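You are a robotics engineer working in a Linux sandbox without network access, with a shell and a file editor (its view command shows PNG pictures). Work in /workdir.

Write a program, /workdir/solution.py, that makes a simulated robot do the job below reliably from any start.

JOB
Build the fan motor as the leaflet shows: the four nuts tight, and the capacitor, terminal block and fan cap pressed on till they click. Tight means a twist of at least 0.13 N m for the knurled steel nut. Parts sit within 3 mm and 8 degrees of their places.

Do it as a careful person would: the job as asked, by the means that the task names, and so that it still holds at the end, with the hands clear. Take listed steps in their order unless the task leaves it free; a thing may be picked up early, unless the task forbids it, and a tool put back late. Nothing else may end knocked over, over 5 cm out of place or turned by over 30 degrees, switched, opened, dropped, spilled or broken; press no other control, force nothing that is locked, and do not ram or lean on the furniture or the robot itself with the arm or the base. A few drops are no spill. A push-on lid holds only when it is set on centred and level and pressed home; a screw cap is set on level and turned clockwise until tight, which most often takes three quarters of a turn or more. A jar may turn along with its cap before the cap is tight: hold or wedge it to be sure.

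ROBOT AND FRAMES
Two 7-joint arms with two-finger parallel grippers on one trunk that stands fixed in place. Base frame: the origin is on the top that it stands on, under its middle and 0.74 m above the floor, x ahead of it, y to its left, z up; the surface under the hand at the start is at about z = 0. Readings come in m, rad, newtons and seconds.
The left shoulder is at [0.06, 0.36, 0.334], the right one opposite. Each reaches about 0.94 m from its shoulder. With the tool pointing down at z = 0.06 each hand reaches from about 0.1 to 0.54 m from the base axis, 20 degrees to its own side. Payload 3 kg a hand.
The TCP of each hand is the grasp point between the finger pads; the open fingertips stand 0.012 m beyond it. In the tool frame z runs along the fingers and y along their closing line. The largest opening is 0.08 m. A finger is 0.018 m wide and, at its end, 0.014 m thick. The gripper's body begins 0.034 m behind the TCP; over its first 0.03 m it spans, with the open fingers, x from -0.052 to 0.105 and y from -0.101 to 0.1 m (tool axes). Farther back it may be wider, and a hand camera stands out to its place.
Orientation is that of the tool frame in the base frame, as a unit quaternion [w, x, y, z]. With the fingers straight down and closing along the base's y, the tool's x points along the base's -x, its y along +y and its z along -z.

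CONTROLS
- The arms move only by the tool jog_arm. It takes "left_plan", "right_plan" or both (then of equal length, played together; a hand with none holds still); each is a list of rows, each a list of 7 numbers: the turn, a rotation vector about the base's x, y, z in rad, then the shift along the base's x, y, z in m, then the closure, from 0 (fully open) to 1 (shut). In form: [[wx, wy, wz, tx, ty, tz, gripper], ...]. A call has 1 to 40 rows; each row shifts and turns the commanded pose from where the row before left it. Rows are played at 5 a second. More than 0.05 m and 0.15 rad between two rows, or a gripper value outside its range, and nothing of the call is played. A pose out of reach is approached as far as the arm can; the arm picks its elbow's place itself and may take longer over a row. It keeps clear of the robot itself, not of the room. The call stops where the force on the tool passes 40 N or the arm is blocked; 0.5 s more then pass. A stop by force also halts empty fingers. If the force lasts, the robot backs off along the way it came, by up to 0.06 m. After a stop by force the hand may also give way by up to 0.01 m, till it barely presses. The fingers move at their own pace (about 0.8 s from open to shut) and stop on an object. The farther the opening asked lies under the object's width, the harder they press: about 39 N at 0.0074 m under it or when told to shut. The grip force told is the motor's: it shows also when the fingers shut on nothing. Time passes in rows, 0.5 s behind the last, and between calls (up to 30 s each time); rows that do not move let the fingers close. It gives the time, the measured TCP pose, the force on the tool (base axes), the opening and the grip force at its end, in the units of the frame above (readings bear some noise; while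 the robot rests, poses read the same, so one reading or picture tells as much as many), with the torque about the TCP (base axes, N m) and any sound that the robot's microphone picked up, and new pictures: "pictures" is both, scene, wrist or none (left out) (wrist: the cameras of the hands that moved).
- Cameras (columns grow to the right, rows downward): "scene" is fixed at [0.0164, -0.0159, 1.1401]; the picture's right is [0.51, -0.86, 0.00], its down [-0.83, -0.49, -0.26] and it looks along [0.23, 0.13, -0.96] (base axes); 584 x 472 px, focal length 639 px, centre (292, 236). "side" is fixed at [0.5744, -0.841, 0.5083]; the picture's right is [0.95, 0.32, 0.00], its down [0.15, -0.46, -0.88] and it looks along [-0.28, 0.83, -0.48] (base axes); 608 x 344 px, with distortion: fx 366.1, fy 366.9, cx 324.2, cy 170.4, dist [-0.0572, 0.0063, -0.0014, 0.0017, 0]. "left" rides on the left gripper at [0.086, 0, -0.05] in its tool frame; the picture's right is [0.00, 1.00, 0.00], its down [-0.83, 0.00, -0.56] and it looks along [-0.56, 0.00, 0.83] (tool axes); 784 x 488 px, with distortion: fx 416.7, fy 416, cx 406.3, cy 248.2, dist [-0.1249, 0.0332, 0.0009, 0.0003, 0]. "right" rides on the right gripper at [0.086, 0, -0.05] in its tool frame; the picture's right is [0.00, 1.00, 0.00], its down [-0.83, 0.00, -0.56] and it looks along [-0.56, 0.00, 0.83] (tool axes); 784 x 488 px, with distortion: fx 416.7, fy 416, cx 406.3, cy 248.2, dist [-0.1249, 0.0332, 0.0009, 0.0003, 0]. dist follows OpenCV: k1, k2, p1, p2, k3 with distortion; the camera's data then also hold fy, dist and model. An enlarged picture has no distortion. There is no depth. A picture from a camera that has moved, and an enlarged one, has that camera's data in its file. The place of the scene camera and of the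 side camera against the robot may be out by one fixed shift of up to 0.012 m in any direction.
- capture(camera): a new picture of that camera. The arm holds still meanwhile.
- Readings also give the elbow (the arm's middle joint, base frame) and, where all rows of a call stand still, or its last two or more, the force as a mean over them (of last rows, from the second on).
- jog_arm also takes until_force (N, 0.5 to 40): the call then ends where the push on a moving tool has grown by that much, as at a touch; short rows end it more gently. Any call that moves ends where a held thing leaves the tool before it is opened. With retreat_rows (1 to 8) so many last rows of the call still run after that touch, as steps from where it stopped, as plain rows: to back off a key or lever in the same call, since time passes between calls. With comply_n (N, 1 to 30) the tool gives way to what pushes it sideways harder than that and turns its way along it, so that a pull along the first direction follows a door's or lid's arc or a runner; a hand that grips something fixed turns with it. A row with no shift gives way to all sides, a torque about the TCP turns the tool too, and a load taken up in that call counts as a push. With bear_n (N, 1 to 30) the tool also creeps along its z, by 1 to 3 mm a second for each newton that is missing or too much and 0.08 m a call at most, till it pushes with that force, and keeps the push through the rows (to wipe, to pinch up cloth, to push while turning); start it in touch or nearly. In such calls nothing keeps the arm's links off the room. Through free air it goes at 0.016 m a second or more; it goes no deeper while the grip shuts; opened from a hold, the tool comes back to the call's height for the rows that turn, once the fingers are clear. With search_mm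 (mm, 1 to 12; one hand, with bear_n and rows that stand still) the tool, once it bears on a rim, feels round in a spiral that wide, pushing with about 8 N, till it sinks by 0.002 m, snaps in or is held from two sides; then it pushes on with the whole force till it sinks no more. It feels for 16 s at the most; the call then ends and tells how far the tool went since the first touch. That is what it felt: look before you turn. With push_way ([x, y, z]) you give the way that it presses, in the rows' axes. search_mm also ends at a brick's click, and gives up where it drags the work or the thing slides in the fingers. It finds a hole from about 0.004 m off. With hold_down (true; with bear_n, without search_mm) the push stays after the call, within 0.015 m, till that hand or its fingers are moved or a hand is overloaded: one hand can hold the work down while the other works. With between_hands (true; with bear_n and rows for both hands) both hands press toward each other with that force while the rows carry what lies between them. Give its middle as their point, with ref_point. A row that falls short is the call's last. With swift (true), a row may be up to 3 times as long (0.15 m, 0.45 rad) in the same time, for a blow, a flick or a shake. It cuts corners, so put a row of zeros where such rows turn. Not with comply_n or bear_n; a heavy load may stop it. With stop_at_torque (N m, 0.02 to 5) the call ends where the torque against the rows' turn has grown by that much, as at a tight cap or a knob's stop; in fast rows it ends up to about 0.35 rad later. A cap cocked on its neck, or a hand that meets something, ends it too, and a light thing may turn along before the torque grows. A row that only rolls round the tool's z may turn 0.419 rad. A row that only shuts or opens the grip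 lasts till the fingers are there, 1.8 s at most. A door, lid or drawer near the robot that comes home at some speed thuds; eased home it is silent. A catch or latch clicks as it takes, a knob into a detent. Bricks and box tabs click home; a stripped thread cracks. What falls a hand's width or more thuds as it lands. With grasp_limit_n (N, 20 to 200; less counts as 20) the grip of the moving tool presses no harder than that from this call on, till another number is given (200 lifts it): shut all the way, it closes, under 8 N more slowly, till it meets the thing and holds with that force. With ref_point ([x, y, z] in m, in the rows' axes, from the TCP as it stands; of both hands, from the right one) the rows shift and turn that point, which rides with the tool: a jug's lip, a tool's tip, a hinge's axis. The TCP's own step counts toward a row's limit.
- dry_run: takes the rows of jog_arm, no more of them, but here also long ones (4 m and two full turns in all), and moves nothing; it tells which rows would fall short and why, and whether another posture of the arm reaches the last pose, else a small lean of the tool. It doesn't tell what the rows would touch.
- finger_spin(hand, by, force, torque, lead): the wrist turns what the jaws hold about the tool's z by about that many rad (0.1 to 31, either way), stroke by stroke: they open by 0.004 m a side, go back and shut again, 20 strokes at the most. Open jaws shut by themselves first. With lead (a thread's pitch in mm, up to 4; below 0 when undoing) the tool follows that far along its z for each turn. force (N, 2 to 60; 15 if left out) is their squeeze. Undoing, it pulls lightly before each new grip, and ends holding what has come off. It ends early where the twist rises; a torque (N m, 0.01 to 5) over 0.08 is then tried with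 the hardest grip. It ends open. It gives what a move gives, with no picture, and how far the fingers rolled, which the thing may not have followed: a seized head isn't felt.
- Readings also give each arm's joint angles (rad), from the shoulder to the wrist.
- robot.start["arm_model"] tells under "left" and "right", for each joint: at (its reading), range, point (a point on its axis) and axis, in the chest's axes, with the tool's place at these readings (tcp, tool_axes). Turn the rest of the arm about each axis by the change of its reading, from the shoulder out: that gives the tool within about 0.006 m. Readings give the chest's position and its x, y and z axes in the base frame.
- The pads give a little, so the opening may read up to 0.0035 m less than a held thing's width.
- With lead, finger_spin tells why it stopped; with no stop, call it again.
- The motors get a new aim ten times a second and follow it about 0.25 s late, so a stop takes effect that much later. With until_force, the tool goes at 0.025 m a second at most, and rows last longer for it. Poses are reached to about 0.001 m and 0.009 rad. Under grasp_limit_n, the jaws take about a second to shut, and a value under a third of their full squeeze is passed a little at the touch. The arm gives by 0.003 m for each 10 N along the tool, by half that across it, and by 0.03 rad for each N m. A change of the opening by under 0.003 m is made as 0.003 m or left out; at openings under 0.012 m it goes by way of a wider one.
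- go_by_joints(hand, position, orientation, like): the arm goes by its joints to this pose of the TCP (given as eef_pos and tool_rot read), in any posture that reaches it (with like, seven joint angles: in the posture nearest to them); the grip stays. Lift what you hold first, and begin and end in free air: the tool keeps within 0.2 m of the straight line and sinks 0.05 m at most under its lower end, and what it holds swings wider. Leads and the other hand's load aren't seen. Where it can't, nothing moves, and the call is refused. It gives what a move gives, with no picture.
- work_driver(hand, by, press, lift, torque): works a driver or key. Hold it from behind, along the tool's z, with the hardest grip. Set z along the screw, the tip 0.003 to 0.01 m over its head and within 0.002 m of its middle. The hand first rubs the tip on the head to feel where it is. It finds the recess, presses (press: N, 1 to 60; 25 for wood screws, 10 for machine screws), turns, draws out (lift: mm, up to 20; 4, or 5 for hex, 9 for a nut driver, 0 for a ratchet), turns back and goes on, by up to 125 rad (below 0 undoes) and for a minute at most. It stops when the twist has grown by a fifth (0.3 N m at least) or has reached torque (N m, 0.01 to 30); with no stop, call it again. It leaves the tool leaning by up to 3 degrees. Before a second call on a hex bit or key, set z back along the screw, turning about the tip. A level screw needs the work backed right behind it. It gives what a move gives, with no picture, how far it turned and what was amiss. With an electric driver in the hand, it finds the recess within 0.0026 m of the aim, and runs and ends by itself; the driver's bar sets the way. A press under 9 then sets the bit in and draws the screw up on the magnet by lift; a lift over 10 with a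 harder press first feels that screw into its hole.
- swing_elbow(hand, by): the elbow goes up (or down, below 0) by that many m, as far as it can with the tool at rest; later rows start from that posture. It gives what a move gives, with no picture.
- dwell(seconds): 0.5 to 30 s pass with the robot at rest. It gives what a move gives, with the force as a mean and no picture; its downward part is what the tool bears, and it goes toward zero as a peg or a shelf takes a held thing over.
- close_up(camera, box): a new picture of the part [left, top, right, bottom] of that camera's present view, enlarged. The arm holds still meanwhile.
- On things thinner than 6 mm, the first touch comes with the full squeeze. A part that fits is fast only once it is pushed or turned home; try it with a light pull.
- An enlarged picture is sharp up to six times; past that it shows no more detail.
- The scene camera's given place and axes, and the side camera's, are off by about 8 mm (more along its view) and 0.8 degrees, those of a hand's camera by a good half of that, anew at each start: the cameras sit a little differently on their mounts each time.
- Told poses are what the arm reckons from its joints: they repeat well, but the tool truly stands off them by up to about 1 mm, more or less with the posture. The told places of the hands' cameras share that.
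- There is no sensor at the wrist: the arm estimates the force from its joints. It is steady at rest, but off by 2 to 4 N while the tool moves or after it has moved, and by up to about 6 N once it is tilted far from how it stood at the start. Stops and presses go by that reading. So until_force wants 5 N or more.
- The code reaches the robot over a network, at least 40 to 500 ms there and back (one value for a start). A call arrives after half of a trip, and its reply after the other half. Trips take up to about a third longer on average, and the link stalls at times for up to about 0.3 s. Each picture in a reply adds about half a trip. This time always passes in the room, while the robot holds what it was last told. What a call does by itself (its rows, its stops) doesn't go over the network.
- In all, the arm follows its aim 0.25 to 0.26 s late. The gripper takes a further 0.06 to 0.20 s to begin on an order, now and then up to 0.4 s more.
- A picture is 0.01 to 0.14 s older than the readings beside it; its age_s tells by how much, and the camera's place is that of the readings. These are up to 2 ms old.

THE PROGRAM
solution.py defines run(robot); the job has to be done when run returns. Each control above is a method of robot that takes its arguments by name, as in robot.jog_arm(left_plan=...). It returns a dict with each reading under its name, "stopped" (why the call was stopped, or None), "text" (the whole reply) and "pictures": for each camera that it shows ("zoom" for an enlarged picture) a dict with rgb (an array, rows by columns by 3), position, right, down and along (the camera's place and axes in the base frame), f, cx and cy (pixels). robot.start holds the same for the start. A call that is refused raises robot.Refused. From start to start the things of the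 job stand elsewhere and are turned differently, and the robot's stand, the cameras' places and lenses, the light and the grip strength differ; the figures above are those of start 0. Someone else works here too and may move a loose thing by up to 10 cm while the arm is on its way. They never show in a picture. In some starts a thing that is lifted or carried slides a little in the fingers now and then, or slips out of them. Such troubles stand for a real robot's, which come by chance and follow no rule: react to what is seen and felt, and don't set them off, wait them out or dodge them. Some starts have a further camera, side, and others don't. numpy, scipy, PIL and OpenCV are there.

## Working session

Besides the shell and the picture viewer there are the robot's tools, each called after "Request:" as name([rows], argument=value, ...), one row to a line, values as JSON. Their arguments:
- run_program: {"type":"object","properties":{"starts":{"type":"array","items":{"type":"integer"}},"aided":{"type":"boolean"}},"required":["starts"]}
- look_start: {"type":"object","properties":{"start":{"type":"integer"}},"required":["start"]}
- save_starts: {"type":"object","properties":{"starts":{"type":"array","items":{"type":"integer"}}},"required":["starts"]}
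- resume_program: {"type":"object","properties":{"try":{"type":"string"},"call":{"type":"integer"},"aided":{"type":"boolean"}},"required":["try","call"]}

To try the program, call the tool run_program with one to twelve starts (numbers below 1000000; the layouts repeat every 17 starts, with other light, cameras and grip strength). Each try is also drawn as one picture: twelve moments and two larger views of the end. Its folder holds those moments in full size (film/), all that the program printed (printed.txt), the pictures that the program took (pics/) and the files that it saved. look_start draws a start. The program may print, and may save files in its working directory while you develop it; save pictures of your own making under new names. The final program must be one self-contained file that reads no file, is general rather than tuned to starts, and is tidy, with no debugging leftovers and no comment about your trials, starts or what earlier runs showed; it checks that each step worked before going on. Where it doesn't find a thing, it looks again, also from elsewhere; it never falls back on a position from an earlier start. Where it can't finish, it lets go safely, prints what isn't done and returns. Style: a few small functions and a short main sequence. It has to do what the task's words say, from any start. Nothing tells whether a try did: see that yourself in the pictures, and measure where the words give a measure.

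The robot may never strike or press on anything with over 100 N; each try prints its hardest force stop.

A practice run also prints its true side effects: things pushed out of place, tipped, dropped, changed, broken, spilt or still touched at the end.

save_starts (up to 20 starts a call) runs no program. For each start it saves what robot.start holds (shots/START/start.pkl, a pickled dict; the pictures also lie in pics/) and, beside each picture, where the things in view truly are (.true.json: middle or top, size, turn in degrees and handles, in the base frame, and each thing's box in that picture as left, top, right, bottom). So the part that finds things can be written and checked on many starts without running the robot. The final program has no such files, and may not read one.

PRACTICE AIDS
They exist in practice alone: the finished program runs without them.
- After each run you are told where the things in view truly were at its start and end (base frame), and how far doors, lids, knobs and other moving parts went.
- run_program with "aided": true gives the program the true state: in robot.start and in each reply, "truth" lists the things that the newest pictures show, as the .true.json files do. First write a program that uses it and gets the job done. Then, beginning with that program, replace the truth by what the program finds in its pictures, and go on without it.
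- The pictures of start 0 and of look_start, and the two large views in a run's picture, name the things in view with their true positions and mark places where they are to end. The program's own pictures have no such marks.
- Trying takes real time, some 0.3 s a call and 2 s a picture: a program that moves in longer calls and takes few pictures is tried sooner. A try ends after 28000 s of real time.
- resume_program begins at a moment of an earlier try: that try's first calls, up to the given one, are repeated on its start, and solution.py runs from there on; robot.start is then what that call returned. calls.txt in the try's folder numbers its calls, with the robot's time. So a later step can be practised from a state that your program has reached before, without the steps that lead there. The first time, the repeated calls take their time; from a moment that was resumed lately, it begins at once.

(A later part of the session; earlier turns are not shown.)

```bash
cd /workdir; cat src/f_cell.py src/g_find.py
```

```text
# ---------------------------------------------------------------- the work place

class Part:
    def __init__(self, name, frame):
        self.name, self.kind, self.shape, self.frame = name, KINDS[name], KINDS[name].shape, frame
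        self.built = name == "base"
        self.in_hand = self.as_seen = None

    @property
    def middle(self):
        return apply(self.frame, self.shape.middle)

    @property
    def cloud(self):
        return apply(self.frame, self.shape.cloud)


def unfold(robot):
    """Brings both hands in front of their shoulders, clear of the shelf."""
    plans = {}
    for side, shoulder in SHOULDER.items():
        step = np.array([350, shoulder[1], 250]) / 1000 - robot.start[f"{side}_eef_pos"]
        plans[f"{side}_plan"] = [[0, 0, 0, *map(float, step / 14), 0]] * 14 + [[0] * 7] * 3
    return robot.jog_arm(**plans, pictures="wrist")


class Cell:
    """The robot and what is known about the things round it."""

    def __init__(self, robot):
        self.robot, self.room, self.parts, self.flat = robot, room_cloud(), [], []
        self.unseen = Box((0, 650), (-650, 700), (110, 110)).cloud(15)
        reply = unfold(robot)
        self.arms, self.at_work = [Arm(self, side, reply) for side in SHOULDER], None

    def named(self, name):
        return [part for part in self.parts if part.name == name]

    @property
    def base(self):
        return self.named("base")[0]

    def standing(self, but=None):
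        return [part for part in self.parts if part is not but and part.in_hand is None]

    def obstacles(self, but=None):
        return np.vstack([self.room, self.unseen] + [part.cloud for part in self.standing(but)])

    def call_on(self, arm):
        """Gives the table to one arm."""
        if self.at_work is not arm:
            arm.other.rest()
            self.at_work = arm

    def arms_for(self, place):
        return sorted(self.arms, key=lambda arm: abs(norm((place - SHOULDER[arm.side])[:2]) - 430))

    def move_base(self, frame):
        change = frame @ inv(self.base.frame)
        for part in self.parts:
            if part.built:
                part.frame = change @ part.frame


def look(arm, centre, radius):
    """An enlarged picture of what lies within a radius of a point."""
    lens, cell = arm.lens, arm.cell
    seen = apply(inv(arm.tool @ arm.told_mount @ arm.mount_error), centre)
    corners = seen + [[-1.6 * radius, -radius, 0], [1.6 * radius, radius, 0]]
    corners[:, :2] = np.clip(corners[:, :2] / seen[2], -1.2, 1.2) * seen[2]
    matrix = np.array([[lens["f"], 0, lens["cx"]], [0, lens["fy"], lens["cy"]], [0, 0, 1]])
    pixels = cv2.projectPoints(corners, np.zeros(3), np.zeros(3), matrix, np.array(lens["dist"]))[0].reshape(2, 2)
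    size = np.array(lens["rgb"].shape[1::-1])
    half = np.clip((pixels[1] - pixels[0]) / 2, size / 12, size / 2)
    middle = np.clip(pixels.mean(axis=0), half, size - half)
    data = cell.robot.close_up(camera=arm.side, box=[int(v) for v in (*middle - half, *middle + half)])["pictures"]["zoom"]
    arm.tool = camera_pose(data) @ inv(arm.told_mount)
    screens = [(arm.tool, fingers(arm.gap))] + [(part.frame, part.shape.solids) for part in cell.standing()
                                                if norm(part.middle - centre) < radius + 120]
    if arm.load:
        screens.append((arm.tool @ arm.load.in_hand, arm.load.shape.solids))
    return Picture(data, arm, screens)


def view_pose(arm, centre, yaw, pitch, distance):
    turned = spin(z=yaw) @ spin(y=pitch) @ DOWN
    return shift(*centre - apply(turned @ arm.told_mount, [0, 0, distance])) @ turned


def view(arm, centre, radius=500, distance=350, yaw=0.0, pitch=0.6, aside=0.0):
    """A list of one picture of a point from about the given side, or an empty one if the arm cannot get there."""
    bearing, mirror = np.arctan2(*(centre - SHOULDER[arm.side])[1::-1]), SENSE[arm.side][0]
    changes = itertools.product((0, -0.4, 0.4), (0, 0.15, -0.15, 0.3, -0.3), (0, 30, -30), (0, -50, 50, -100, 100))
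    try:
        arm.cell.call_on(arm)
        arm.reach([(2 * abs(turn) + 3 * abs(tip) + abs(back) / 60 + abs(step) / 40,
                    [view_pose(arm, centre, bearing + mirror * (yaw + turn), pitch + tip, distance + back)
                     @ shift(y=mirror * (aside + step))]) for turn, tip, back, step in changes])
    except Trouble:
        return []
    return [look(arm, centre, radius)]


def calibrate(arm):
    """Finds how the camera sits on the hand from several views of the base."""
    base, pictures = arm.cell.base, []
    for yaw, pitch, aside in ((0, 0.6, 100), (0, 0.6, -100), (-0.9, 0, 0), (1.1, 0, 0), (3.0, 0, 0)):
        pictures += view(arm, base.middle - 15 * UP, 80, 250, yaw, pitch, aside)
    frame = base.frame
    for reach in (25, 15, 8):
        steps = [(picture.match(base.shape, frame, reach)[1] - frame)[:3, 3] for picture in pictures]
        askew = np.mean([step @ picture.camera[:3, :3] for step, picture in zip(steps, pictures)], axis=0)
        arm.mount_error = arm.mount_error @ shift(*-askew)
        steps = [step - picture.camera[:3, :3] @ askew for step, picture in zip(steps, pictures)]
        frame = shift(*np.mean(steps, axis=0)[:2]) @ frame
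    frame, _ = fit(base.shape, level(frame, 0), pictures, (3, 3, 1, 0.003, 0.003, 0.02), (16, 12, 8, 5, 3, 2, 2),
                   (4, 4, 6, 0.012, 0.012, 0.012))
    if len(pictures) < 3 or min(fit(base.shape, frame, [picture], (0.1,) * 3 + (0.001,) * 3, (2,))[1]
                                for picture in pictures) < 0.5:
        raise Trouble(f"the {arm.side} camera could not be calibrated")
    arm.cell.move_base(frame)
    arm.calibrated = True


# ---------------------------------------------------------------- finding the parts

def seeds(picture):
    """(strength, pixel) of the places at which edges run in many directions, as they do on small things."""
    field = picture.field(2) * norm(picture.field(2), axis=2, keepdims=True)
    mix = cv2.GaussianBlur(norm(field, axis=2), (0, 0), 3) - norm(cv2.GaussianBlur(field, (0, 0), 3), axis=2)
    peaks = (mix == cv2.dilate(mix, np.ones((11, 11)))) & (mix > 0.25)
    return zip(mix[peaks], 2.0 * np.argwhere(peaks)[:, ::-1])


def unexplained(cell, pictures):
    """(picture, pixel) of the seeds on the table that no known thing accounts for, the strongest first."""
    known, found = cKDTree(np.vstack([cell.room] + [part.cloud for part in cell.standing()])), []
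    for picture in pictures:
        for strength, pixel in seeds(picture):
            ray = np.linspace(picture.place(pixel, 3), picture.place(pixel, 200), 70)
            if (picture.shows(pixel, 12) and -40 < ray[0, 0] < 700 and abs(ray[0, 1]) < 720
                    and picture.unscreened(ray[:1]).all() and known.query(ray, distance_upper_bound=6)[0].min() > 6):
                found.append((strength, picture, pixel))
    return [seed[1:] for seed in sorted(found, key=lambda seed: -seed[0])]


def tint(picture, pixels):
    red, green, blue = picture.sample(pixels[None])[0].T
    return np.array([np.mean(0.72 * red > np.maximum(green, blue)), np.mean(0.8 * green > np.maximum(red, blue))])


def likeness(picture, kind, frame, reach):
    """How much the picture looks like a part near a pose, in outline and colour."""
    score, frame = picture.match(kind.shape, frame, reach)
    pixels = picture.pixels(apply(frame, kind.shape.cloud[::3]))
    return score - 0.5 * max(norm(tint(picture, pixels) - kind.tint) - 0.15, 0)


def rests(kind, tips, anchor):
    """Poses in which a part may rest on the table or on a mat, with its anchor over the origin."""
    frames = []
    for tip in tips:
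        count = 48 if tip[2, 2] ** 2 < 0.5 else int(kind.shape.radius * kind.symmetry and 1.1 * kind.shape.radius + 20)
        turns = yaws(count)[:count // (max(kind.symmetry, 1) if tip[2, 2] ** 2 > 0.5 else 1) + 1] if count else [UPRIGHT]
        frames += [turn @ tip @ shift(*-anchor) for turn in turns]
    return [shift(z=3 - apply(frame, kind.shape.hull)[:, 2].min()) @ frame for frame in frames]


def candidates(cell, name, pictures, tips, wanted):
    """Poses at which the pictures seem to show parts of a kind that are not known yet, the likeliest first."""
    kind, tried, found = KINDS[name], [], []
    anchor = np.array([*AXIS, 20.0]) if name == "base" else kind.shape.middle
    frames, reach = rests(kind, tips, anchor), np.clip(0.8 * kind.shape.radius, 10, 26)
    for picture, pixel in unexplained(cell, pictures):
        place = picture.place(pixel, apply(frames[0], anchor)[2])
        colours = tint(picture, pixel + ring(5, 0)[:, :2])
        if any(norm(place - other) < 10 for other in tried) or (np.subtract(kind.tint, colours) > 0.75).any():
            continue
        tried.append(place)
        starts = [shift(*picture.place(pixel, apply(frame, anchor)[2])[:2]) @ frame for frame in frames]
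        (score, frame), start = max(((picture.match(kind.shape, start, reach), start) for start in starts),
                                    key=lambda trial: trial[0][0])
        if score > 0.3:
            found.append(cross_check(picture, pictures, kind, frame, anchor, apply(start, anchor)[2]))
        if len(apart([frame for score, frame in found if score > 0.72], kind.shape)) >= wanted:
            break
    return apart([frame for score, frame in sorted(found, key=lambda trial: -trial[0]) if score > 0.42], kind.shape)


def cross_check(picture, pictures, kind, frame, anchor, z):
    """Sets a pose seen in one picture at the height at which the other pictures bear it out best."""
    seen, trials = apply(frame, anchor), []
    for height in (z - 3, z + 3, z + 10):
        place = picture.place(picture.pixels(seen)[0], height)
        score, placed = picture.match(kind.shape, shift(*place - seen) @ frame, 6)
        scores = sorted(likeness(other, kind, placed, 2 + 6 * (not other.arm.calibrated)) for other in pictures
                        if other is not picture and other.faces(place))
        own = likeness(picture, kind, placed, 1)
        trials.append(((own + max(scores + [own - 0.25])) / 2, placed))
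    return max(trials, key=lambda trial: trial[0])


def apart(frames, shape):
    kept = []
    for frame in frames:
        if all(norm(apply(frame, shape.middle) - apply(other, shape.middle)) > 14 for other in kept):
            kept.append(frame)
    return kept


def missing(cell):
    return [name for name, kind in KINDS.items() if len(cell.named(name)) < kind.count]


def add_parts(cell, names, pictures):
    """Adds the parts that the pictures show: first those that rest in the usual way, then any."""
    for name, usual in [(name, usual) for usual in (True, False) for name in names]:
        kind = KINDS[name]
        wanted, tips = kind.count - len(cell.named(name)), kind.tips[:1] if usual else kind.tips[1:]
        if wanted and tips:
            for frame in candidates(cell, name, pictures, tips, wanted)[:wanted]:
                cell.parts.append(Part(name, frame))
                for picture in pictures:
                    picture.screens.append((frame, kind.shape.solids))


def find_leaflet(pictures):
    frames = [shift(x, y, 6) @ spin(z=yaw) @ spin(y=np.radians(-60))
              for x in range(450, 551, 25) for y in range(-150, 151, 25) for yaw in (-0.03, 0, 0.03)]
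    score, frame = max((picture.match(LEAFLET, frame, 16) for picture in pictures for frame in frames
                        if picture.faces(frame[:3, 3], 100)), key=lambda trial: trial[0], default=(0, None))
    return frame if score > 0.45 else None


def flat_spots(pictures):
    """Places in front of the robot round which some picture shows no edge at all."""
    disc = np.vstack([ring(radius, 0)[:, :3] for radius in range(2, 40, 3)])
    spots = []
    for spot in itertools.product(range(130, 461, 15), range(-330, 331, 15), [3]):
        for picture in pictures:
            pixels = picture.pixels(disc + spot) if picture.faces(spot, 50) else None
            if pixels is not None and picture.shows(pixels).all():
                columns, rows = (pixels / 2).astype(int).T
                if norm(picture.field(2)[rows, columns], axis=1).max() < 0.7:
                    spots.append(np.array(spot, float))
                    break
    return spots


def tour(cell, yaw):
    """Pictures of the whole table."""
    return [picture for arm in sorted(cell.arms, key=lambda arm: arm is not cell.at_work)
            for x, y in ((430, 60), (430, 400), (200, 440), (190, 110))
            for picture in view(arm, np.array([x, -SENSE[arm.side][0] * y, 0.0]), yaw=yaw)]


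def survey(cell):
    """Finds the leaflet and the base, calibrates the cameras on the base, and then finds the other parts."""
    pictures = []
    for yaw in (0, 0.9, -0.9):
        pictures += tour(cell, yaw)
        cell.room = room_cloud(find_leaflet(pictures))
        add_parts(cell, ["base"], pictures)
        if cell.named("base"):
            for arm in sorted(cell.arms, key=lambda arm: arm is not cell.at_work):
                if not arm.calibrated:
                    calibrate(arm)
            add_parts(cell, missing(cell), pictures)
        if set(missing(cell)) <= {"stand"}:
            break
    if not cell.named("base"):
        raise Trouble("the base was not found")
    cell.flat, cell.unseen = flat_spots(pictures), np.zeros((0, 3))
```

```bash
cd /workdir; cat src/h_work.py; cat tmp/s9.py; cat tmp/dev.py tmp/f.py tmp/fake.py; cat mk.sh
```

```text
# ---------------------------------------------------------------- picking and fitting

def yaws(count, first=0.0):
    return [spin(z=first + 2 * np.pi * k / count) for k in range(count)]


# Height of the tool point on the part, the part's width there, and the ways the hand may face on it.
GRIPS = {"bearing": (15.5, 22, yaws(24)), "stator": (38, 58, yaws(24)), "rotor": (75, 8, yaws(24)),
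         "sleeve": (56, 12, yaws(24)), "shield": (19, 30, yaws(4, np.pi / 4)), "nut": (16, 18, yaws(24)),
         "block": (22, 15, yaws(2)), "capacitor": (46, 25, yaws(24)), "fan": (23, 22, yaws(24)), "cap": (18, 16, yaws(24))}


def hand_room(tool, opening, cloud):
    """How far the hand keeps from a cloud of points and from the table."""
    points = apply(inv(tool), cloud[norm(cloud - tool[:3, 3], axis=1) < 170])
    return min(box.gap(points).min(initial=min(30, apply(tool, box.corners)[:, 2].min() + 1))
               for box in fingers(opening) + HAND)


def approaches(arm, tools, opening, cloud, rise):
    """Paths (top, above, tool) that end at the given tool poses; the roomier and the higher, the cheaper."""
    choices = []
    for tool in tools:
        room = min(hand_room(shift(z=z) @ tool, opening, cloud) for z in (0, 0.3 * rise, rise))
        above, outward = shift(z=rise) @ tool, (tool[:3, 3] - SHOULDER[arm.side]) * [1, 1, 0]
        back = tool[:3, 2] / tool[2, 2] if tool[2, 2] < -0.8 else UP
        for z, out in itertools.product((210, 175, 140, 115), (0, 50)):
            top = shift(*out * outward / norm(outward) + max(z - above[2, 3], 0) * back) @ above
            if room > 0.5 and z > above[2, 3] - 20:
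                choices.append((6 / room + (210 - z) / 70 + out / 80, [top, above, tool]))
    return choices


def nearest(tools, tool):
    return min(tools, key=lambda other: norm(turn_of(other @ inv(tool))))


PREFER=[None]
def reach_with_either(cell, place, choices):
    """Brings the arm that suits a place best to the start of one of its choices(arm)."""
    for arm in sorted(cell.arms, key=lambda arm: abs(norm((place - SHOULDER[arm.side])[:2]) - 470)-1000*(arm.side==PREFER[0])):
        try:
            cell.call_on(arm)
            return arm, arm.reach(choices(arm))
        except Trouble as trouble:
            last = trouble
    raise last


LEAN = np.radians(30)


def lying_grip(part, lean):
    """The tool pose on a lying part with the camera towards the part's top, leaning that way."""
    along = part.frame[:3, 2]
    across = np.cross(UP, along) / norm(np.cross(UP, along))
    frame = shift(*apply(part.frame, [0, 0, max(part.shape.height - 11, 17)]))
    frame[:3, :3] = np.c_[along, across, np.cross(along, across)]
    lowest = apply(inv(frame), part.cloud)[:, 2].min()
    return frame @ shift(z=max(lowest + 16.5, 0)) @ spin(y=lean) @ spin(x=np.pi)


def set_down(arm, spot, tilts):
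    cell, part = arm.cell, arm.load
    choices = []
    for (cost, tilt), yaw in itertools.product(tilts, yaws(12)):
        tool = shift(*spot) @ yaw @ spin(y=-tilt) @ spin(x=np.pi)
        tool[2, 3] -= apply(tool @ part.in_hand, part.shape.cloud)[:, 2].min() - spot[2]
        choices += [(cost + more, path) for more, path in approaches(arm, [tool], arm.gap + 16, cell.obstacles(), 30)]
    top, above, tool = arm.reach(choices)
    log('set', vec(tool), arm.joints, np.degrees(np.arccos(-tool[2,2])))
    arm.move(above)
    check_load(arm)
    arm.move(shift(z=5) @ tool, 8)
    stopped = arm.slide(shift(z=-3) @ tool, 1, until_force=6)
    log('touch', bool(stopped), arm.tool[:3,3]-tool[:3,3], arm.force)
    arm.grip(arm.gap + 16)
    frame = arm.tool @ part.in_hand
    part.frame = pose(frame[:3, 3] * [1, 1, 0] + spot[2] * UP, np.cross(frame[:3, 2], UP)) @ shift(*-frame[:3, 3]) @ frame
    part.in_hand, arm.load = None, None
    picture = look(arm, part.middle, part.shape.radius + 10); overlay(picture,[(part.shape,part.frame)])
    arm.move(shift(z=25) @ above, 10)
    arm.grip(FULL_OPENING)
    arm.move(top)


def pick(cell, part):
    height, width, facings = GRIPS[part.kind]
    lying = part.frame[2, 2] < 0.7
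    if lying:
        width = np.ptp(apply(inv(lying_grip(part, 0)), part.cloud)[:, 1])
    opening = min(width + 16, FULL_OPENING)

    def grips():
        if lying:
            return [lying_grip(part, LEAN)]
        return [part.frame @ shift(z=height) @ facing @ DOWN for facing in facings]

    rise = max(part.shape.height - height, 0) + 45
    arm, (top, above, _) = reach_with_either(cell, part.middle, lambda arm: approaches(arm, grips(), opening, cell.obstacles(part), rise)); log('top',arm.side,vec(top),arm.joints)
    pictures = [look(arm, part.middle, part.shape.radius + 10)]
    part.frame, score = locate(part.shape, [shift(*part.middle) @ t @ shift(*-part.middle) @ part.frame for t in SWEEPS.get(part.kind, [np.eye(4)])], pictures, 10, (3, 3, 3, 0.05, 0.05, 0.1))
    log("high", part.kind, score, vec(part.frame)); overlay(pictures[-1],[(part.shape,part.frame)])
    above = shift(z=rise) @ nearest(grips(), arm.tool)
    arm.move(above)
    pictures.append(look(arm, part.middle, part.shape.radius + 5))
    part.frame, score = locate(part.shape, [part.frame], pictures, 5, (2, 2, 2, 0.1, 0.1, 0.1))
    log("low", part.kind, score, vec(part.frame)); overlay(pictures[-1],[(part.shape,part.frame)])
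    grip, arm.opening = nearest(grips(), arm.tool), opening
    stopped = arm.slide(grip, 8, until_force=8)
    log("down", stopped, vec(inv(grip) @ arm.tool), arm.force)
    arm.grip(0, grasp_limit_n=40)
    log("grip", arm.gap, vec(inv(grip) @ arm.tool), arm.force)
    part.in_hand, arm.load = inv(arm.tool) @ part.frame, part
    picture = look(arm, part.middle, part.shape.radius + 3)
    part.in_hand = inv(arm.tool) @ part.frame
    part.in_hand[1, 3] = check_load(arm, picture)[1, 3]
    arm.move(above, 10)
    check_load(arm)
    arm.move(top)
    return arm


SWEEPS = {"fan": yaws(60)[:12], "shield": yaws(60)[:15], "block": yaws(60), "capacitor": yaws(60)}


def check_load(arm, picture=None):
    part = arm.load
    picture = picture or look(arm, apply(arm.tool @ part.in_hand, part.shape.middle), part.shape.radius + 3)
    frame, score = locate(part.shape, [arm.tool @ part.in_hand], [picture], 6, (1, 1, 1, 0.03, 0.03, 0.03))
    log("held", score, vec(inv(DOWN) @ part.in_hand), "->", vec(inv(DOWN) @ inv(arm.tool) @ frame), arm.gap); overlay(picture,[(part.shape,frame)])
    return inv(arm.tool) @ frame


def check_base(arm):
    base = arm.cell.base
    picture = look(arm, base.middle - 15 * UP, 75)
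    frame, score = locate(base.shape, [base.frame], [picture], 6, (2, 2, 0.5, 0.003, 0.003, 0.02))
    log("base", score, vec(frame)); overlay(picture,[(base.shape,frame)])
    arm.cell.move_base(frame)


def insert(arm, seat, entry, short, turns, search=True, push=()):
    """seat: place on the base; entry: how far above it the part is still free."""
    cell, part = arm.cell, arm.load
    width = GRIPS[part.kind][1]

    def tools():
        return [cell.base.frame @ seat @ turn @ inv(part.in_hand) for turn in turns]

    log("choices", np.array([round(hand_room(shift(z=short) @ tool, width + 3, cell.obstacles()), 1) for tool in tools()]))
    arm.reach(approaches(arm, [shift(z=short) @ tool for tool in tools()], width + 3, cell.obstacles(), entry - short + 15)); log(arm.joints)
    check_base(arm)
    arm.move(shift(z=entry + 6) @ nearest(tools(), arm.tool))
    check_base(arm)
    check_load(arm)
    tool = nearest(tools(), arm.tool)
    stopped = arm.slide(shift(z=max(entry - 6,short)) @ tool, 1.5, until_force=7)
    log("enter", bool(stopped), vec(inv(tool) @ arm.tool), arm.force)
    if not stopped:
        stopped = arm.slide(shift(z=short - 1) @ tool, 2.5, until_force=7)
    log("in", bool(stopped), vec(inv(tool) @ arm.tool), arm.force)
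    if search and arm.tool[2, 3] > tool[2, 3] + short + 1.5:
        check_load(arm)
        arm.stay(2, bear_n=10, search_mm=3)
        log("searched", vec(inv(tool) @ arm.tool), arm.force)
    if push:
        for f in push:
            r=arm.command('jog_arm',**{arm.side+'_plan':[[0]*6+[1]]*5},bear_n=f)
            log("pressed", f, vec(inv(tool) @ arm.tool), arm.force, [(k,r[k]) for k in r if 'sound' in k or 'hear' in k])
    check_load(arm)
    log("at", vec(inv(tool) @ arm.tool))


def let_go(arm, seat):
    cell, part = arm.cell, arm.load
    turn = turn_of(inv(cell.base.frame @ seat) @ arm.tool @ part.in_hand)[2]
    arm.grip(GRIPS[part.kind][1] + 3)
    log("open", arm.gap, arm.force)
    part.frame, part.in_hand, part.built, arm.load = cell.base.frame @ seat @ spin(z=turn), None, True, None
    arm.move(shift(z=max(part.shape.height - GRIPS[part.kind][0], 0) + 45) @ arm.tool, 10)
    arm.grip(FULL_OPENING)
    picture = look(arm, part.middle, part.shape.radius + 10)
    frame, score = locate(part.shape, [part.frame], [picture], 8, (0.5, 0.5, 3, 0.03, 0.03, 0.03))
    log("built", part.kind, score, vec(inv(part.frame) @ frame)); overlay(picture,[(part.shape,frame)])
    arm.move(shift(z=210-arm.tool[2,3])@arm.tool)
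    check_base(arm)
import sys; sys.path.insert(0,'tmp')
from off import *
import time,lay
S=load(['src/%s.py'%n for n in 'a_geo b_solid c_arm d_see e_parts f_cell g_find'.split()])
norm=S.norm
def run(st):
    log=pickle.load(open(f'runs/010_start{st}/log.pkl','rb')); arms,P=pictures(S,log)
    cell=S.Cell.__new__(S.Cell); cell.room=S.room_cloud(); cell.parts=[]; cell.arms=list(arms.values()); cell.at_work=None
    for a in arms.values(): a.calibrated=False; a.cell=cell
    tours=[[p for p in P if p.tag=='survey'],[],[]]
    S.tour=lambda c,y: tours.pop(0)
    Q={h:[p for p in P if p.tag=='base' and p.arm.side==h] for h in arms}
    S.view=lambda arm,*a: [Q[arm.side].pop(0)] if Q[arm.side] else []
    t0=time.time(); scores=[]
    cc=S.cross_check; cand=S.candidates
    def cross(*a):
        r=cc(*a); scores.append(r); return r
    txt=[]
    def cands(cell,name,pics,tips,wanted):
        scores.clear(); t=time.time(); r=cand(cell,name,pics,tips,wanted); sh=S.KINDS[name].shape
        sc=sorted(scores,key=lambda x:-x[0]); fs=S.apart([f for _,f in sc],sh); ss=[s for s,f in sc if any(f is g for g in fs)]
        txt.append('%s%s[%.0fs] '%(name,'' if tips[0] is S.KINDS[name].tips[0] else '*',time.time()-t)+' '.join(('| ' if i==wanted else '')+'%.2f'%s for i,s in enumerate(ss[:wanted+1]))); return r
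    S.cross_check=cross; S.candidates=cands
    try: S.survey(cell)
    finally: S.cross_check=cc; S.candidates=cand
    T=lay.layout(st); truth={k.split()[-1]:np.array(list(v)) for k,v in T.items()}
    err=[(p.name,int(norm(truth[p.name]-p.middle,axis=1).min())) for p in cell.parts if p.name in truth]
    print(st,'%.0fs'%(time.time()-t0),'missing',S.missing(cell),'flat',len(cell.flat),'far',[e for e in err if e[1]>5],'\n    ','; '.join(txt),flush=True)
    pickle.dump(dict(parts=[(p.name,p.frame) for p in cell.parts],flat=cell.flat,room=cell.room),open(f'tmp/found{st}.pkl','wb'))
for st in map(int,sys.argv[1:]): run(st)


np.set_printoptions(precision=2,suppress=True,linewidth=170)
import pickle,time
def vec(M): return np.r_[M[:3,3],turn_of(M)*1000]
SPY=[]
def log(*a): print(f'[{SPY[0].n} {SPY[0].time:.0f}s]' if SPY else '',*[round(float(x),2) if isinstance(x,(float,np.floating)) else x for x in a])
class Spy:
    def __init__(s,robot): s.robot=robot; s.start=robot.start; s.Refused=robot.Refused; s.n=0; s.time=0; SPY[:]=[s]
    def __getattr__(s,name):
        def call(**k):
            s.n+=1
            try: r=getattr(s.robot,name)(**k)
            except s.Refused as e: print('   > REFUSED',s.n,name,e,*([np.array(s.joints[k['hand']]),'->',np.array(k['like'])] if 'like' in k else [])); raise
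            s.time=r.get('time_s',s.time); s.last=r
            if 'left_joint angles' in r: s.joints={h:r[h+'_joint angles'] for h in SHOULDER}
            for l in r['text'].split('\n'):
                if l and name!='close_up' and not l.startswith(('time_s','left_','right_','chest','stops so','left joints allow','right joints allow','pictures','head','hardest')): print('   >',s.n,name,l[:420].split('the force on the tool changed')[0])
            return r
        return call
def overlay(p,items,name=''):
    im=np.ascontiguousarray(p.rgb.clip(0,255).astype(np.uint8))
    for shape,frame in items:
        for u in p.outline(shape,frame)[1]:
            if abs(u).max()<5000: cv2.circle(im,tuple((u*16).astype(int)),16,(255,255,0),-1,cv2.LINE_AA,4)
    cv2.imwrite(f'o{SPY[0].n:03d}{name}.jpg',im[...,::-1],[1,88])
def go_home(cell):
    plans = {}
    for arm in cell.arms:
        step = (np.array([350, SHOULDER[arm.side][1], 250]) - arm.tool[:3, 3]) / 1000
        plans[f"{arm.side}_plan"] = [[0, 0, 0, *map(float, step / 12), 0]] * 12
    r=cell.robot.jog_arm(**plans)
    for arm in cell.arms: arm.take_readings(r)
def truth_parts(cell):
    for t in cell.robot.start['truth']:
        k=t['name'].split()[-1]
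        if k in SHAPES:
            c=np.array(t['centre'])*1000
            cell.parts.append(Part(k,shift(c[0],c[1],c[2]-SHAPES[k].height/2)@spin(z=np.radians(t['yaw']))))
    cell.base=cell.parts[0]; cell.base.built=True
def save_state(cell,name):
    st=dict(parts=[(p.kind,p.frame,p.in_hand,p.built) for p in cell.parts],room=cell.room,
            arms={a.side:(a.told_mount,a.mount_error,a.opening,{k:(v if k!='rgb' else np.zeros(v.shape,np.uint8)[:,:,:1]) for k,v in a.lens.items()}) for a in cell.arms})
    st['room']=None
    pickle.dump(st,open(f'state{SPY[0].n:03d}_{name}.pkl','wb'))
def resumed(robot,file,leaflet=None):
    global unfold
    st=pickle.load(open(file,'rb')); sp=Spy(robot); sp.n=int(file.split('state')[-1][:3])
    def unfold(r):
        return r.jog_arm(**{f'{h}_plan':[[0]*6+[1-st['arms'][h][2]/80]] for h in SHOULDER},pictures='wrist')
    cell=Cell(sp); cell.room=room_cloud(leaflet if leaflet is not None else st.get('leaflet'))
    for k,f,ih,b in st['parts']:
        p=Part(k,f); p.in_hand=ih; p.built=b; cell.parts.append(p)
        if k=='base': cell.base=p
    for a in cell.arms: _,a.mount_error,a.opening,_=st['arms'][a.side]
    return cell
import sys; sys.path.insert(0,'tmp')
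from off import *
from fake import Fake
S=load(['solution.py'])
S.locate=lambda shape,frames,*a: (frames[0],1.0)
S.fit=lambda shape,frame,*a: (frame,1.0)
S.overlay=S.save_state=lambda *a: None
r=Fake(S,int(sys.argv[1])); Fake.finger_spin=lambda s,**k:s.out(); S.run(r); print('ok',r.n,r.q)
"""kinematics-only stand-in for the robot"""
import pickle,numpy as np,sys
sys.path.insert(0,'/workdir/tmp'); import lay
class Fake:
    class Refused(Exception): pass
    def __init__(s,S,start):
        s.S=S; s.start=pickle.load(open(f'/workdir/shots/{start}/start.pkl','rb')); s.r=dict(s.start); s.r['text']=''
        s.start['truth']=[t for v in lay.layout(start).values() for t in v.values()]
        s.start['truth'].sort(key=lambda t:t['name']!='motor base')
        s.q={h:np.array(s.start[h+'_joint angles']) for h in ('left','right')}; s.n=0; s.hops=0
    def tool(s,h):
        p,R=s.S.link_frames(h,s.q[h])[-1]; T=np.eye(4); T[:3,:3]=R[0]; T[:3,3]=p[0]; return T
    def out(s):
        r=dict(s.r); s.n+=1
        for h in s.q:
            T=s.tool(h); r[h+'_eef_pos']=T[:3,3]/1000; r[h+'_tool_rot']=np.roll(s.S.Rotation.from_matrix(T[:3,:3]).as_quat(),1); r[h+'_joint angles']=s.q[h]
            C=T@s.S.MOUNT; r['pictures']=dict(r['pictures']); r['pictures'][h]=dict(s.start['pictures'][h],position=C[:3,3]/1000,right=C[:3,0],down=C[:3,1],along=C[:3,2])
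        return r
    def jog_arm(s,**k):
        for h in s.q:
            T=s.tool(h)
            for row in k.get(h+'_plan',[]):
                T=T.copy(); T[:3,:3]=s.S.Rotation.from_rotvec(row[:3]).as_matrix()@T[:3,:3]; T[:3,3]+=np.array(row[3:6])*1000
                s.q[h]=s.S.follow(h,s.q[h][None],T)[0][0]; s.r[h+'_finger_gap']=0.08*(1-row[6])
        return s.out()
    def go_by_joints(s,hand,position,orientation,like):
        s.q[hand]=np.array(like); s.hops+=1; return s.out()
    def close_up(s,camera,box):
        r=s.out(); r['pictures']={'zoom':r['pictures'][camera]}; return r

LEAF={}
def leaflet(start):
    T=lay.layout(start); sl=np.array(list(T['distance sleeve'])); return sl
#!/bin/bash
# dev build: sources + dev helpers + given experiment
cd /workdir; cat src/*.py tmp/dev.py "$@" > solution.py; python3 -m py_compile solution.py
```

```bash
cd /workdir; kill 4237; cat tmp/off.py tmp/lay.py; cat tmp/s3.py; cat tmp/s7.py
```

```text
import sys,pickle,types,numpy as np,cv2
sys.path.insert(0,'/workdir'); sys.path.insert(0,'/workdir/tmp')
from montage import montage
np.set_printoptions(precision=2,suppress=True,linewidth=170)
def load(files):
    S=types.ModuleType('S'); exec(compile(''.join(open('/workdir/'+f).read() for f in files),'S','exec'),S.__dict__); return S
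def pictures(S,log):
    arms={h:types.SimpleNamespace(side=h,mount_error=np.eye(4)) for h in ('left','right')}; out=[]
    for l in log:
        p=S.Picture(l['data'],arms[l['side']],[(l['tool'],S.fingers(l['gap']))]); p.log=l; p.raw=l['data']['rgb']; p.tag=l['tag']; out.append(p)
    return arms,out
def draw(p,pix,s=1,col=(255,255,0),im=None):
    if im is None: im=cv2.resize(p.raw,None,fx=s,fy=s,interpolation=cv2.INTER_CUBIC) if s!=1 else p.raw.copy()
    for u in (pix+0.5)*s-0.5:
        if abs(u).max()<5000: cv2.circle(im,tuple((u*16).astype(int)),14,col,-1,cv2.LINE_AA,4)
    return im
def vec(S,M): return np.r_[M[:3,3],S.turn_of(M)*1000]
import json,glob,numpy as np
def layout(s):
    T={}
    for f in glob.glob(f'shots/{s}/**/*.true.json',recursive=True):
        d=json.load(open(f)); d=d if isinstance(d,list) else d.get('things',d)
        for t in d:
            c=tuple(np.round(np.array(t.get('centre',t.get('top')))*1000).astype(int))
            T.setdefault(t['name'],{})[c]=t
    return T
if __name__=='__main__':
  for s in range(17):
    T=layout(s)
    print(s,'; '.join(k.split()[-1]+' '+' '.join('%d,%d,%d'%c for c in v) for k,v in T.items()))
import sys; sys.path.insert(0,'tmp')
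from off import *
S=load(['src/a_geo.py','src/b_solid.py','src/c_arm.py','src/d_see.py','src/e_parts.py'])
M=pickle.load(open('tmp/mounts10.pkl','rb'))
def get(st):
    log=pickle.load(open(f'runs/010_start{st}/log.pkl','rb')); arms,P=pictures(S,log)
    for h in arms: arms[h].mount_error=M[st][h]
    return arms,P
def mosaic(P,z=0,res=2):
    X,Y=np.meshgrid(np.arange(720,-80,-res),np.arange(700,-700,-res),indexing='ij'); pts=np.c_[X.ravel(),Y.ravel(),0*X.ravel()+z]
    best=np.full(len(pts),9.); out=np.zeros((len(pts),3),np.uint8)
    for p in P:
        c=S.apply(S.inv(p.camera),pts); u=p.project(c); ok=p.shows(u)&(c[:,2]>0)&~((u[:,1]>335)&(abs(u[:,0]-420)>100))
        d=np.where(ok,S.norm(pts[:,:2]-p.camera[:2,3],axis=1)/1000,9); m=d<best; best[m]=d[m]
        out[m]=p.raw[u[m,1].round().astype(int),u[m,0].round().astype(int)]
    im=out.reshape(*X.shape,3).copy()
    for x in range(0,720,100): cv2.line(im,(0,(720-x)//res),(12,(720-x)//res),(255,255,0)); 
    for x in range(0,720,100):
        for y in range(-600,700,100): cv2.circle(im,((700-y)//res,(720-x)//res),1,(255,255,0),-1)
    return im
if __name__=='__main__':
    ims=[]
    for st in M:
        arms,P=get(st); im=mosaic([p for p in P if p.tag=='survey']); cv2.putText(im,str(st),(20,20),0,.7,(255,0,0),2); ims.append(im)
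    im=np.vstack([np.hstack(ims[i:i+2]) for i in range(0,10,2)])
    cv2.imwrite('tmp/m.png',im[...,::-1])
import sys; sys.path.insert(0,'tmp')
from s3 import *
import time,lay
from scipy.spatial import cKDTree
shift,spin,apply,norm,inv=S.shift,S.spin,S.apply,S.norm,S.inv
S.SHAPES['stand']=S.Shape([S.Tube((0,24),18.3,15.7),S.Tube((0,6),25)],[S.rings((18.3,24),(15.7,24),(4.3,9))])
LEAF={0:(521,100),1:(472,31),3:(522,81),4:(482,99),5:(470,-10),7:(522,-120),9:(476,37),12:(520,116),13:(529,-35),15:(520,88)}
def yaws(count,share=1): return [spin(z=2*np.pi*k/count/share) for k in range(count)]
def seeds(p):
    f=p.field(2); f=f*norm(f,axis=2,keepdims=True)
    m=cv2.GaussianBlur(norm(f,axis=2),(0,0),3)-norm(cv2.GaussianBlur(f,(0,0),3),axis=2)
    pk=(m==cv2.dilate(m,np.ones((11,11))))&(m>0.25)
    return [(s,u) for s,u in zip(m[pk],2.0*np.argwhere(pk)[:,::-1])]
I=np.eye(4); LIE=spin(y=np.pi/2)
ATT={'base':([I],120,1),'fan':([I],12,5),'shield':([I],15,4),'stator':([I],1,1),'rotor':([I],1,1),'stand':([I],1,1),'capacitor':([LIE],36,1),'block':([LIE@spin(z=np.pi/2)],36,1),'sleeve':([I],1,1),'bearing':([I],1,1),'nut':([I],1,1),'cap':([I],1,1)}
N={'sleeve':4,'nut':4,'bearing':2}
def rests(kind):
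    sh=S.SHAPES[kind]; tips,n,share=ATT[kind]; anchor=np.array([-35,0,20.]) if kind=='base' else sh.middle
    fs=[y@t@shift(*-anchor) for t in tips for y in yaws(n,share)]
    return [shift(z=3-apply(f,sh.cloud)[:,2].min())@f for f in fs],anchor
def run(st):
    arms,P=get(st); P=[p for p in P if p.tag=='survey']
    if st==0: arms['right'].mount_error=np.eye(4)
    T=lay.layout(st); truth={k.split()[-1]:np.array(list(v)) for k,v in T.items()}
    room=S.room_cloud(shift(*LEAF[st])); clouds=[room]
    spots=[(s,p,u) for p in P for s,u in seeds(p) if p.shows(u,12)]
    dummy=S.SHAPES['nut'].__class__.__new__(S.Shape); dummy.solids=None
    spots=[(s,p,u) for s,p,u in spots if p.unscreened(np.array([p.place(u+d,10) for d in ((0,0),(0,8),(8,0),(-8,0))]),dummy).all() and p.place(u,10)[0]>-40 and p.place(u,10)[1]>LEAF[st][1]-660]
    for kind in ATT:
        t0=time.time(); tree=cKDTree(np.vstack(clouds)); sh=S.SHAPES[kind]
        spots=[(s,p,u) for s,p,u in spots if tree.query(np.linspace(p.place(u,0),p.place(u,200),60))[0].min()>6]
        R,anchor=rests(kind); out=[]; done=[]
        for s,p,u in sorted(spots,key=lambda x:-x[0]):
            z=apply(R[0],anchor)[2]; pl=p.place(u,z)
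            if any(norm(pl-d)<10 for d in done): continue
            done.append(pl)
            if kind in('base','fan','shield') and len(done)>40: break
            reach=float(np.clip(sh.radius*0.8,10,26))
            sc,f=max((p.match(sh,shift(*pl[:2])@r,reach) for r in R),key=lambda x:x[0])
            if sc<0.25: continue
            a=apply(f,anchor); f=shift(*p.place(p.pixels(a)[0],z+(10 if kind=='bearing' else 0))-a)@f
            V=[q for q in P if q.shows(q.pixels(apply(f,anchor)),10).all() and apply(inv(q.camera),apply(f,anchor))[2]>100 and q.unscreened(apply(f,anchor[None]),sh).all()]
            if not V: continue
            f,fs=S.fit(sh,f,V,(4,4,5,.06,.06,.06),(5,3,2,2))
            ms=sorted([q.match(sh,f,1)[0] for q in V])[::-1]
            out.append((np.mean(ms[:2]),sc,fs,len(V),f))
        out.sort(key=lambda x:-x[0]); acc=[]
        for o in out:
            if all(norm(apply(o[-1],sh.middle)-apply(a[-1],sh.middle))>max(sh.radius*.8,12) for a in acc): acc.append(o)
        n=N.get(kind,1); txt=''
        for i,o in enumerate(acc[:n+2]):
            m=apply(o[-1],sh.middle); e=norm(truth[kind]-m,axis=1).min() if kind in truth else -1
            txt+=(' |' if i==n else '')+' %.2f/%.2f/%.2f/%d'%o[:4]+('(%d)'%e if i<n and (e>3 or e<0) or i>=n and 0<=e<10 else '')
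        print(st,kind.ljust(9),len(done),'%.0fs'%(time.time()-t0),txt,flush=True)
        for o in acc[:n]:
            clouds.append(apply(o[-1],sh.cloud))
            for p in P: p.screens.append((o[-1],sh.solids))
for st in map(int,sys.argv[1:]): run(st)
```

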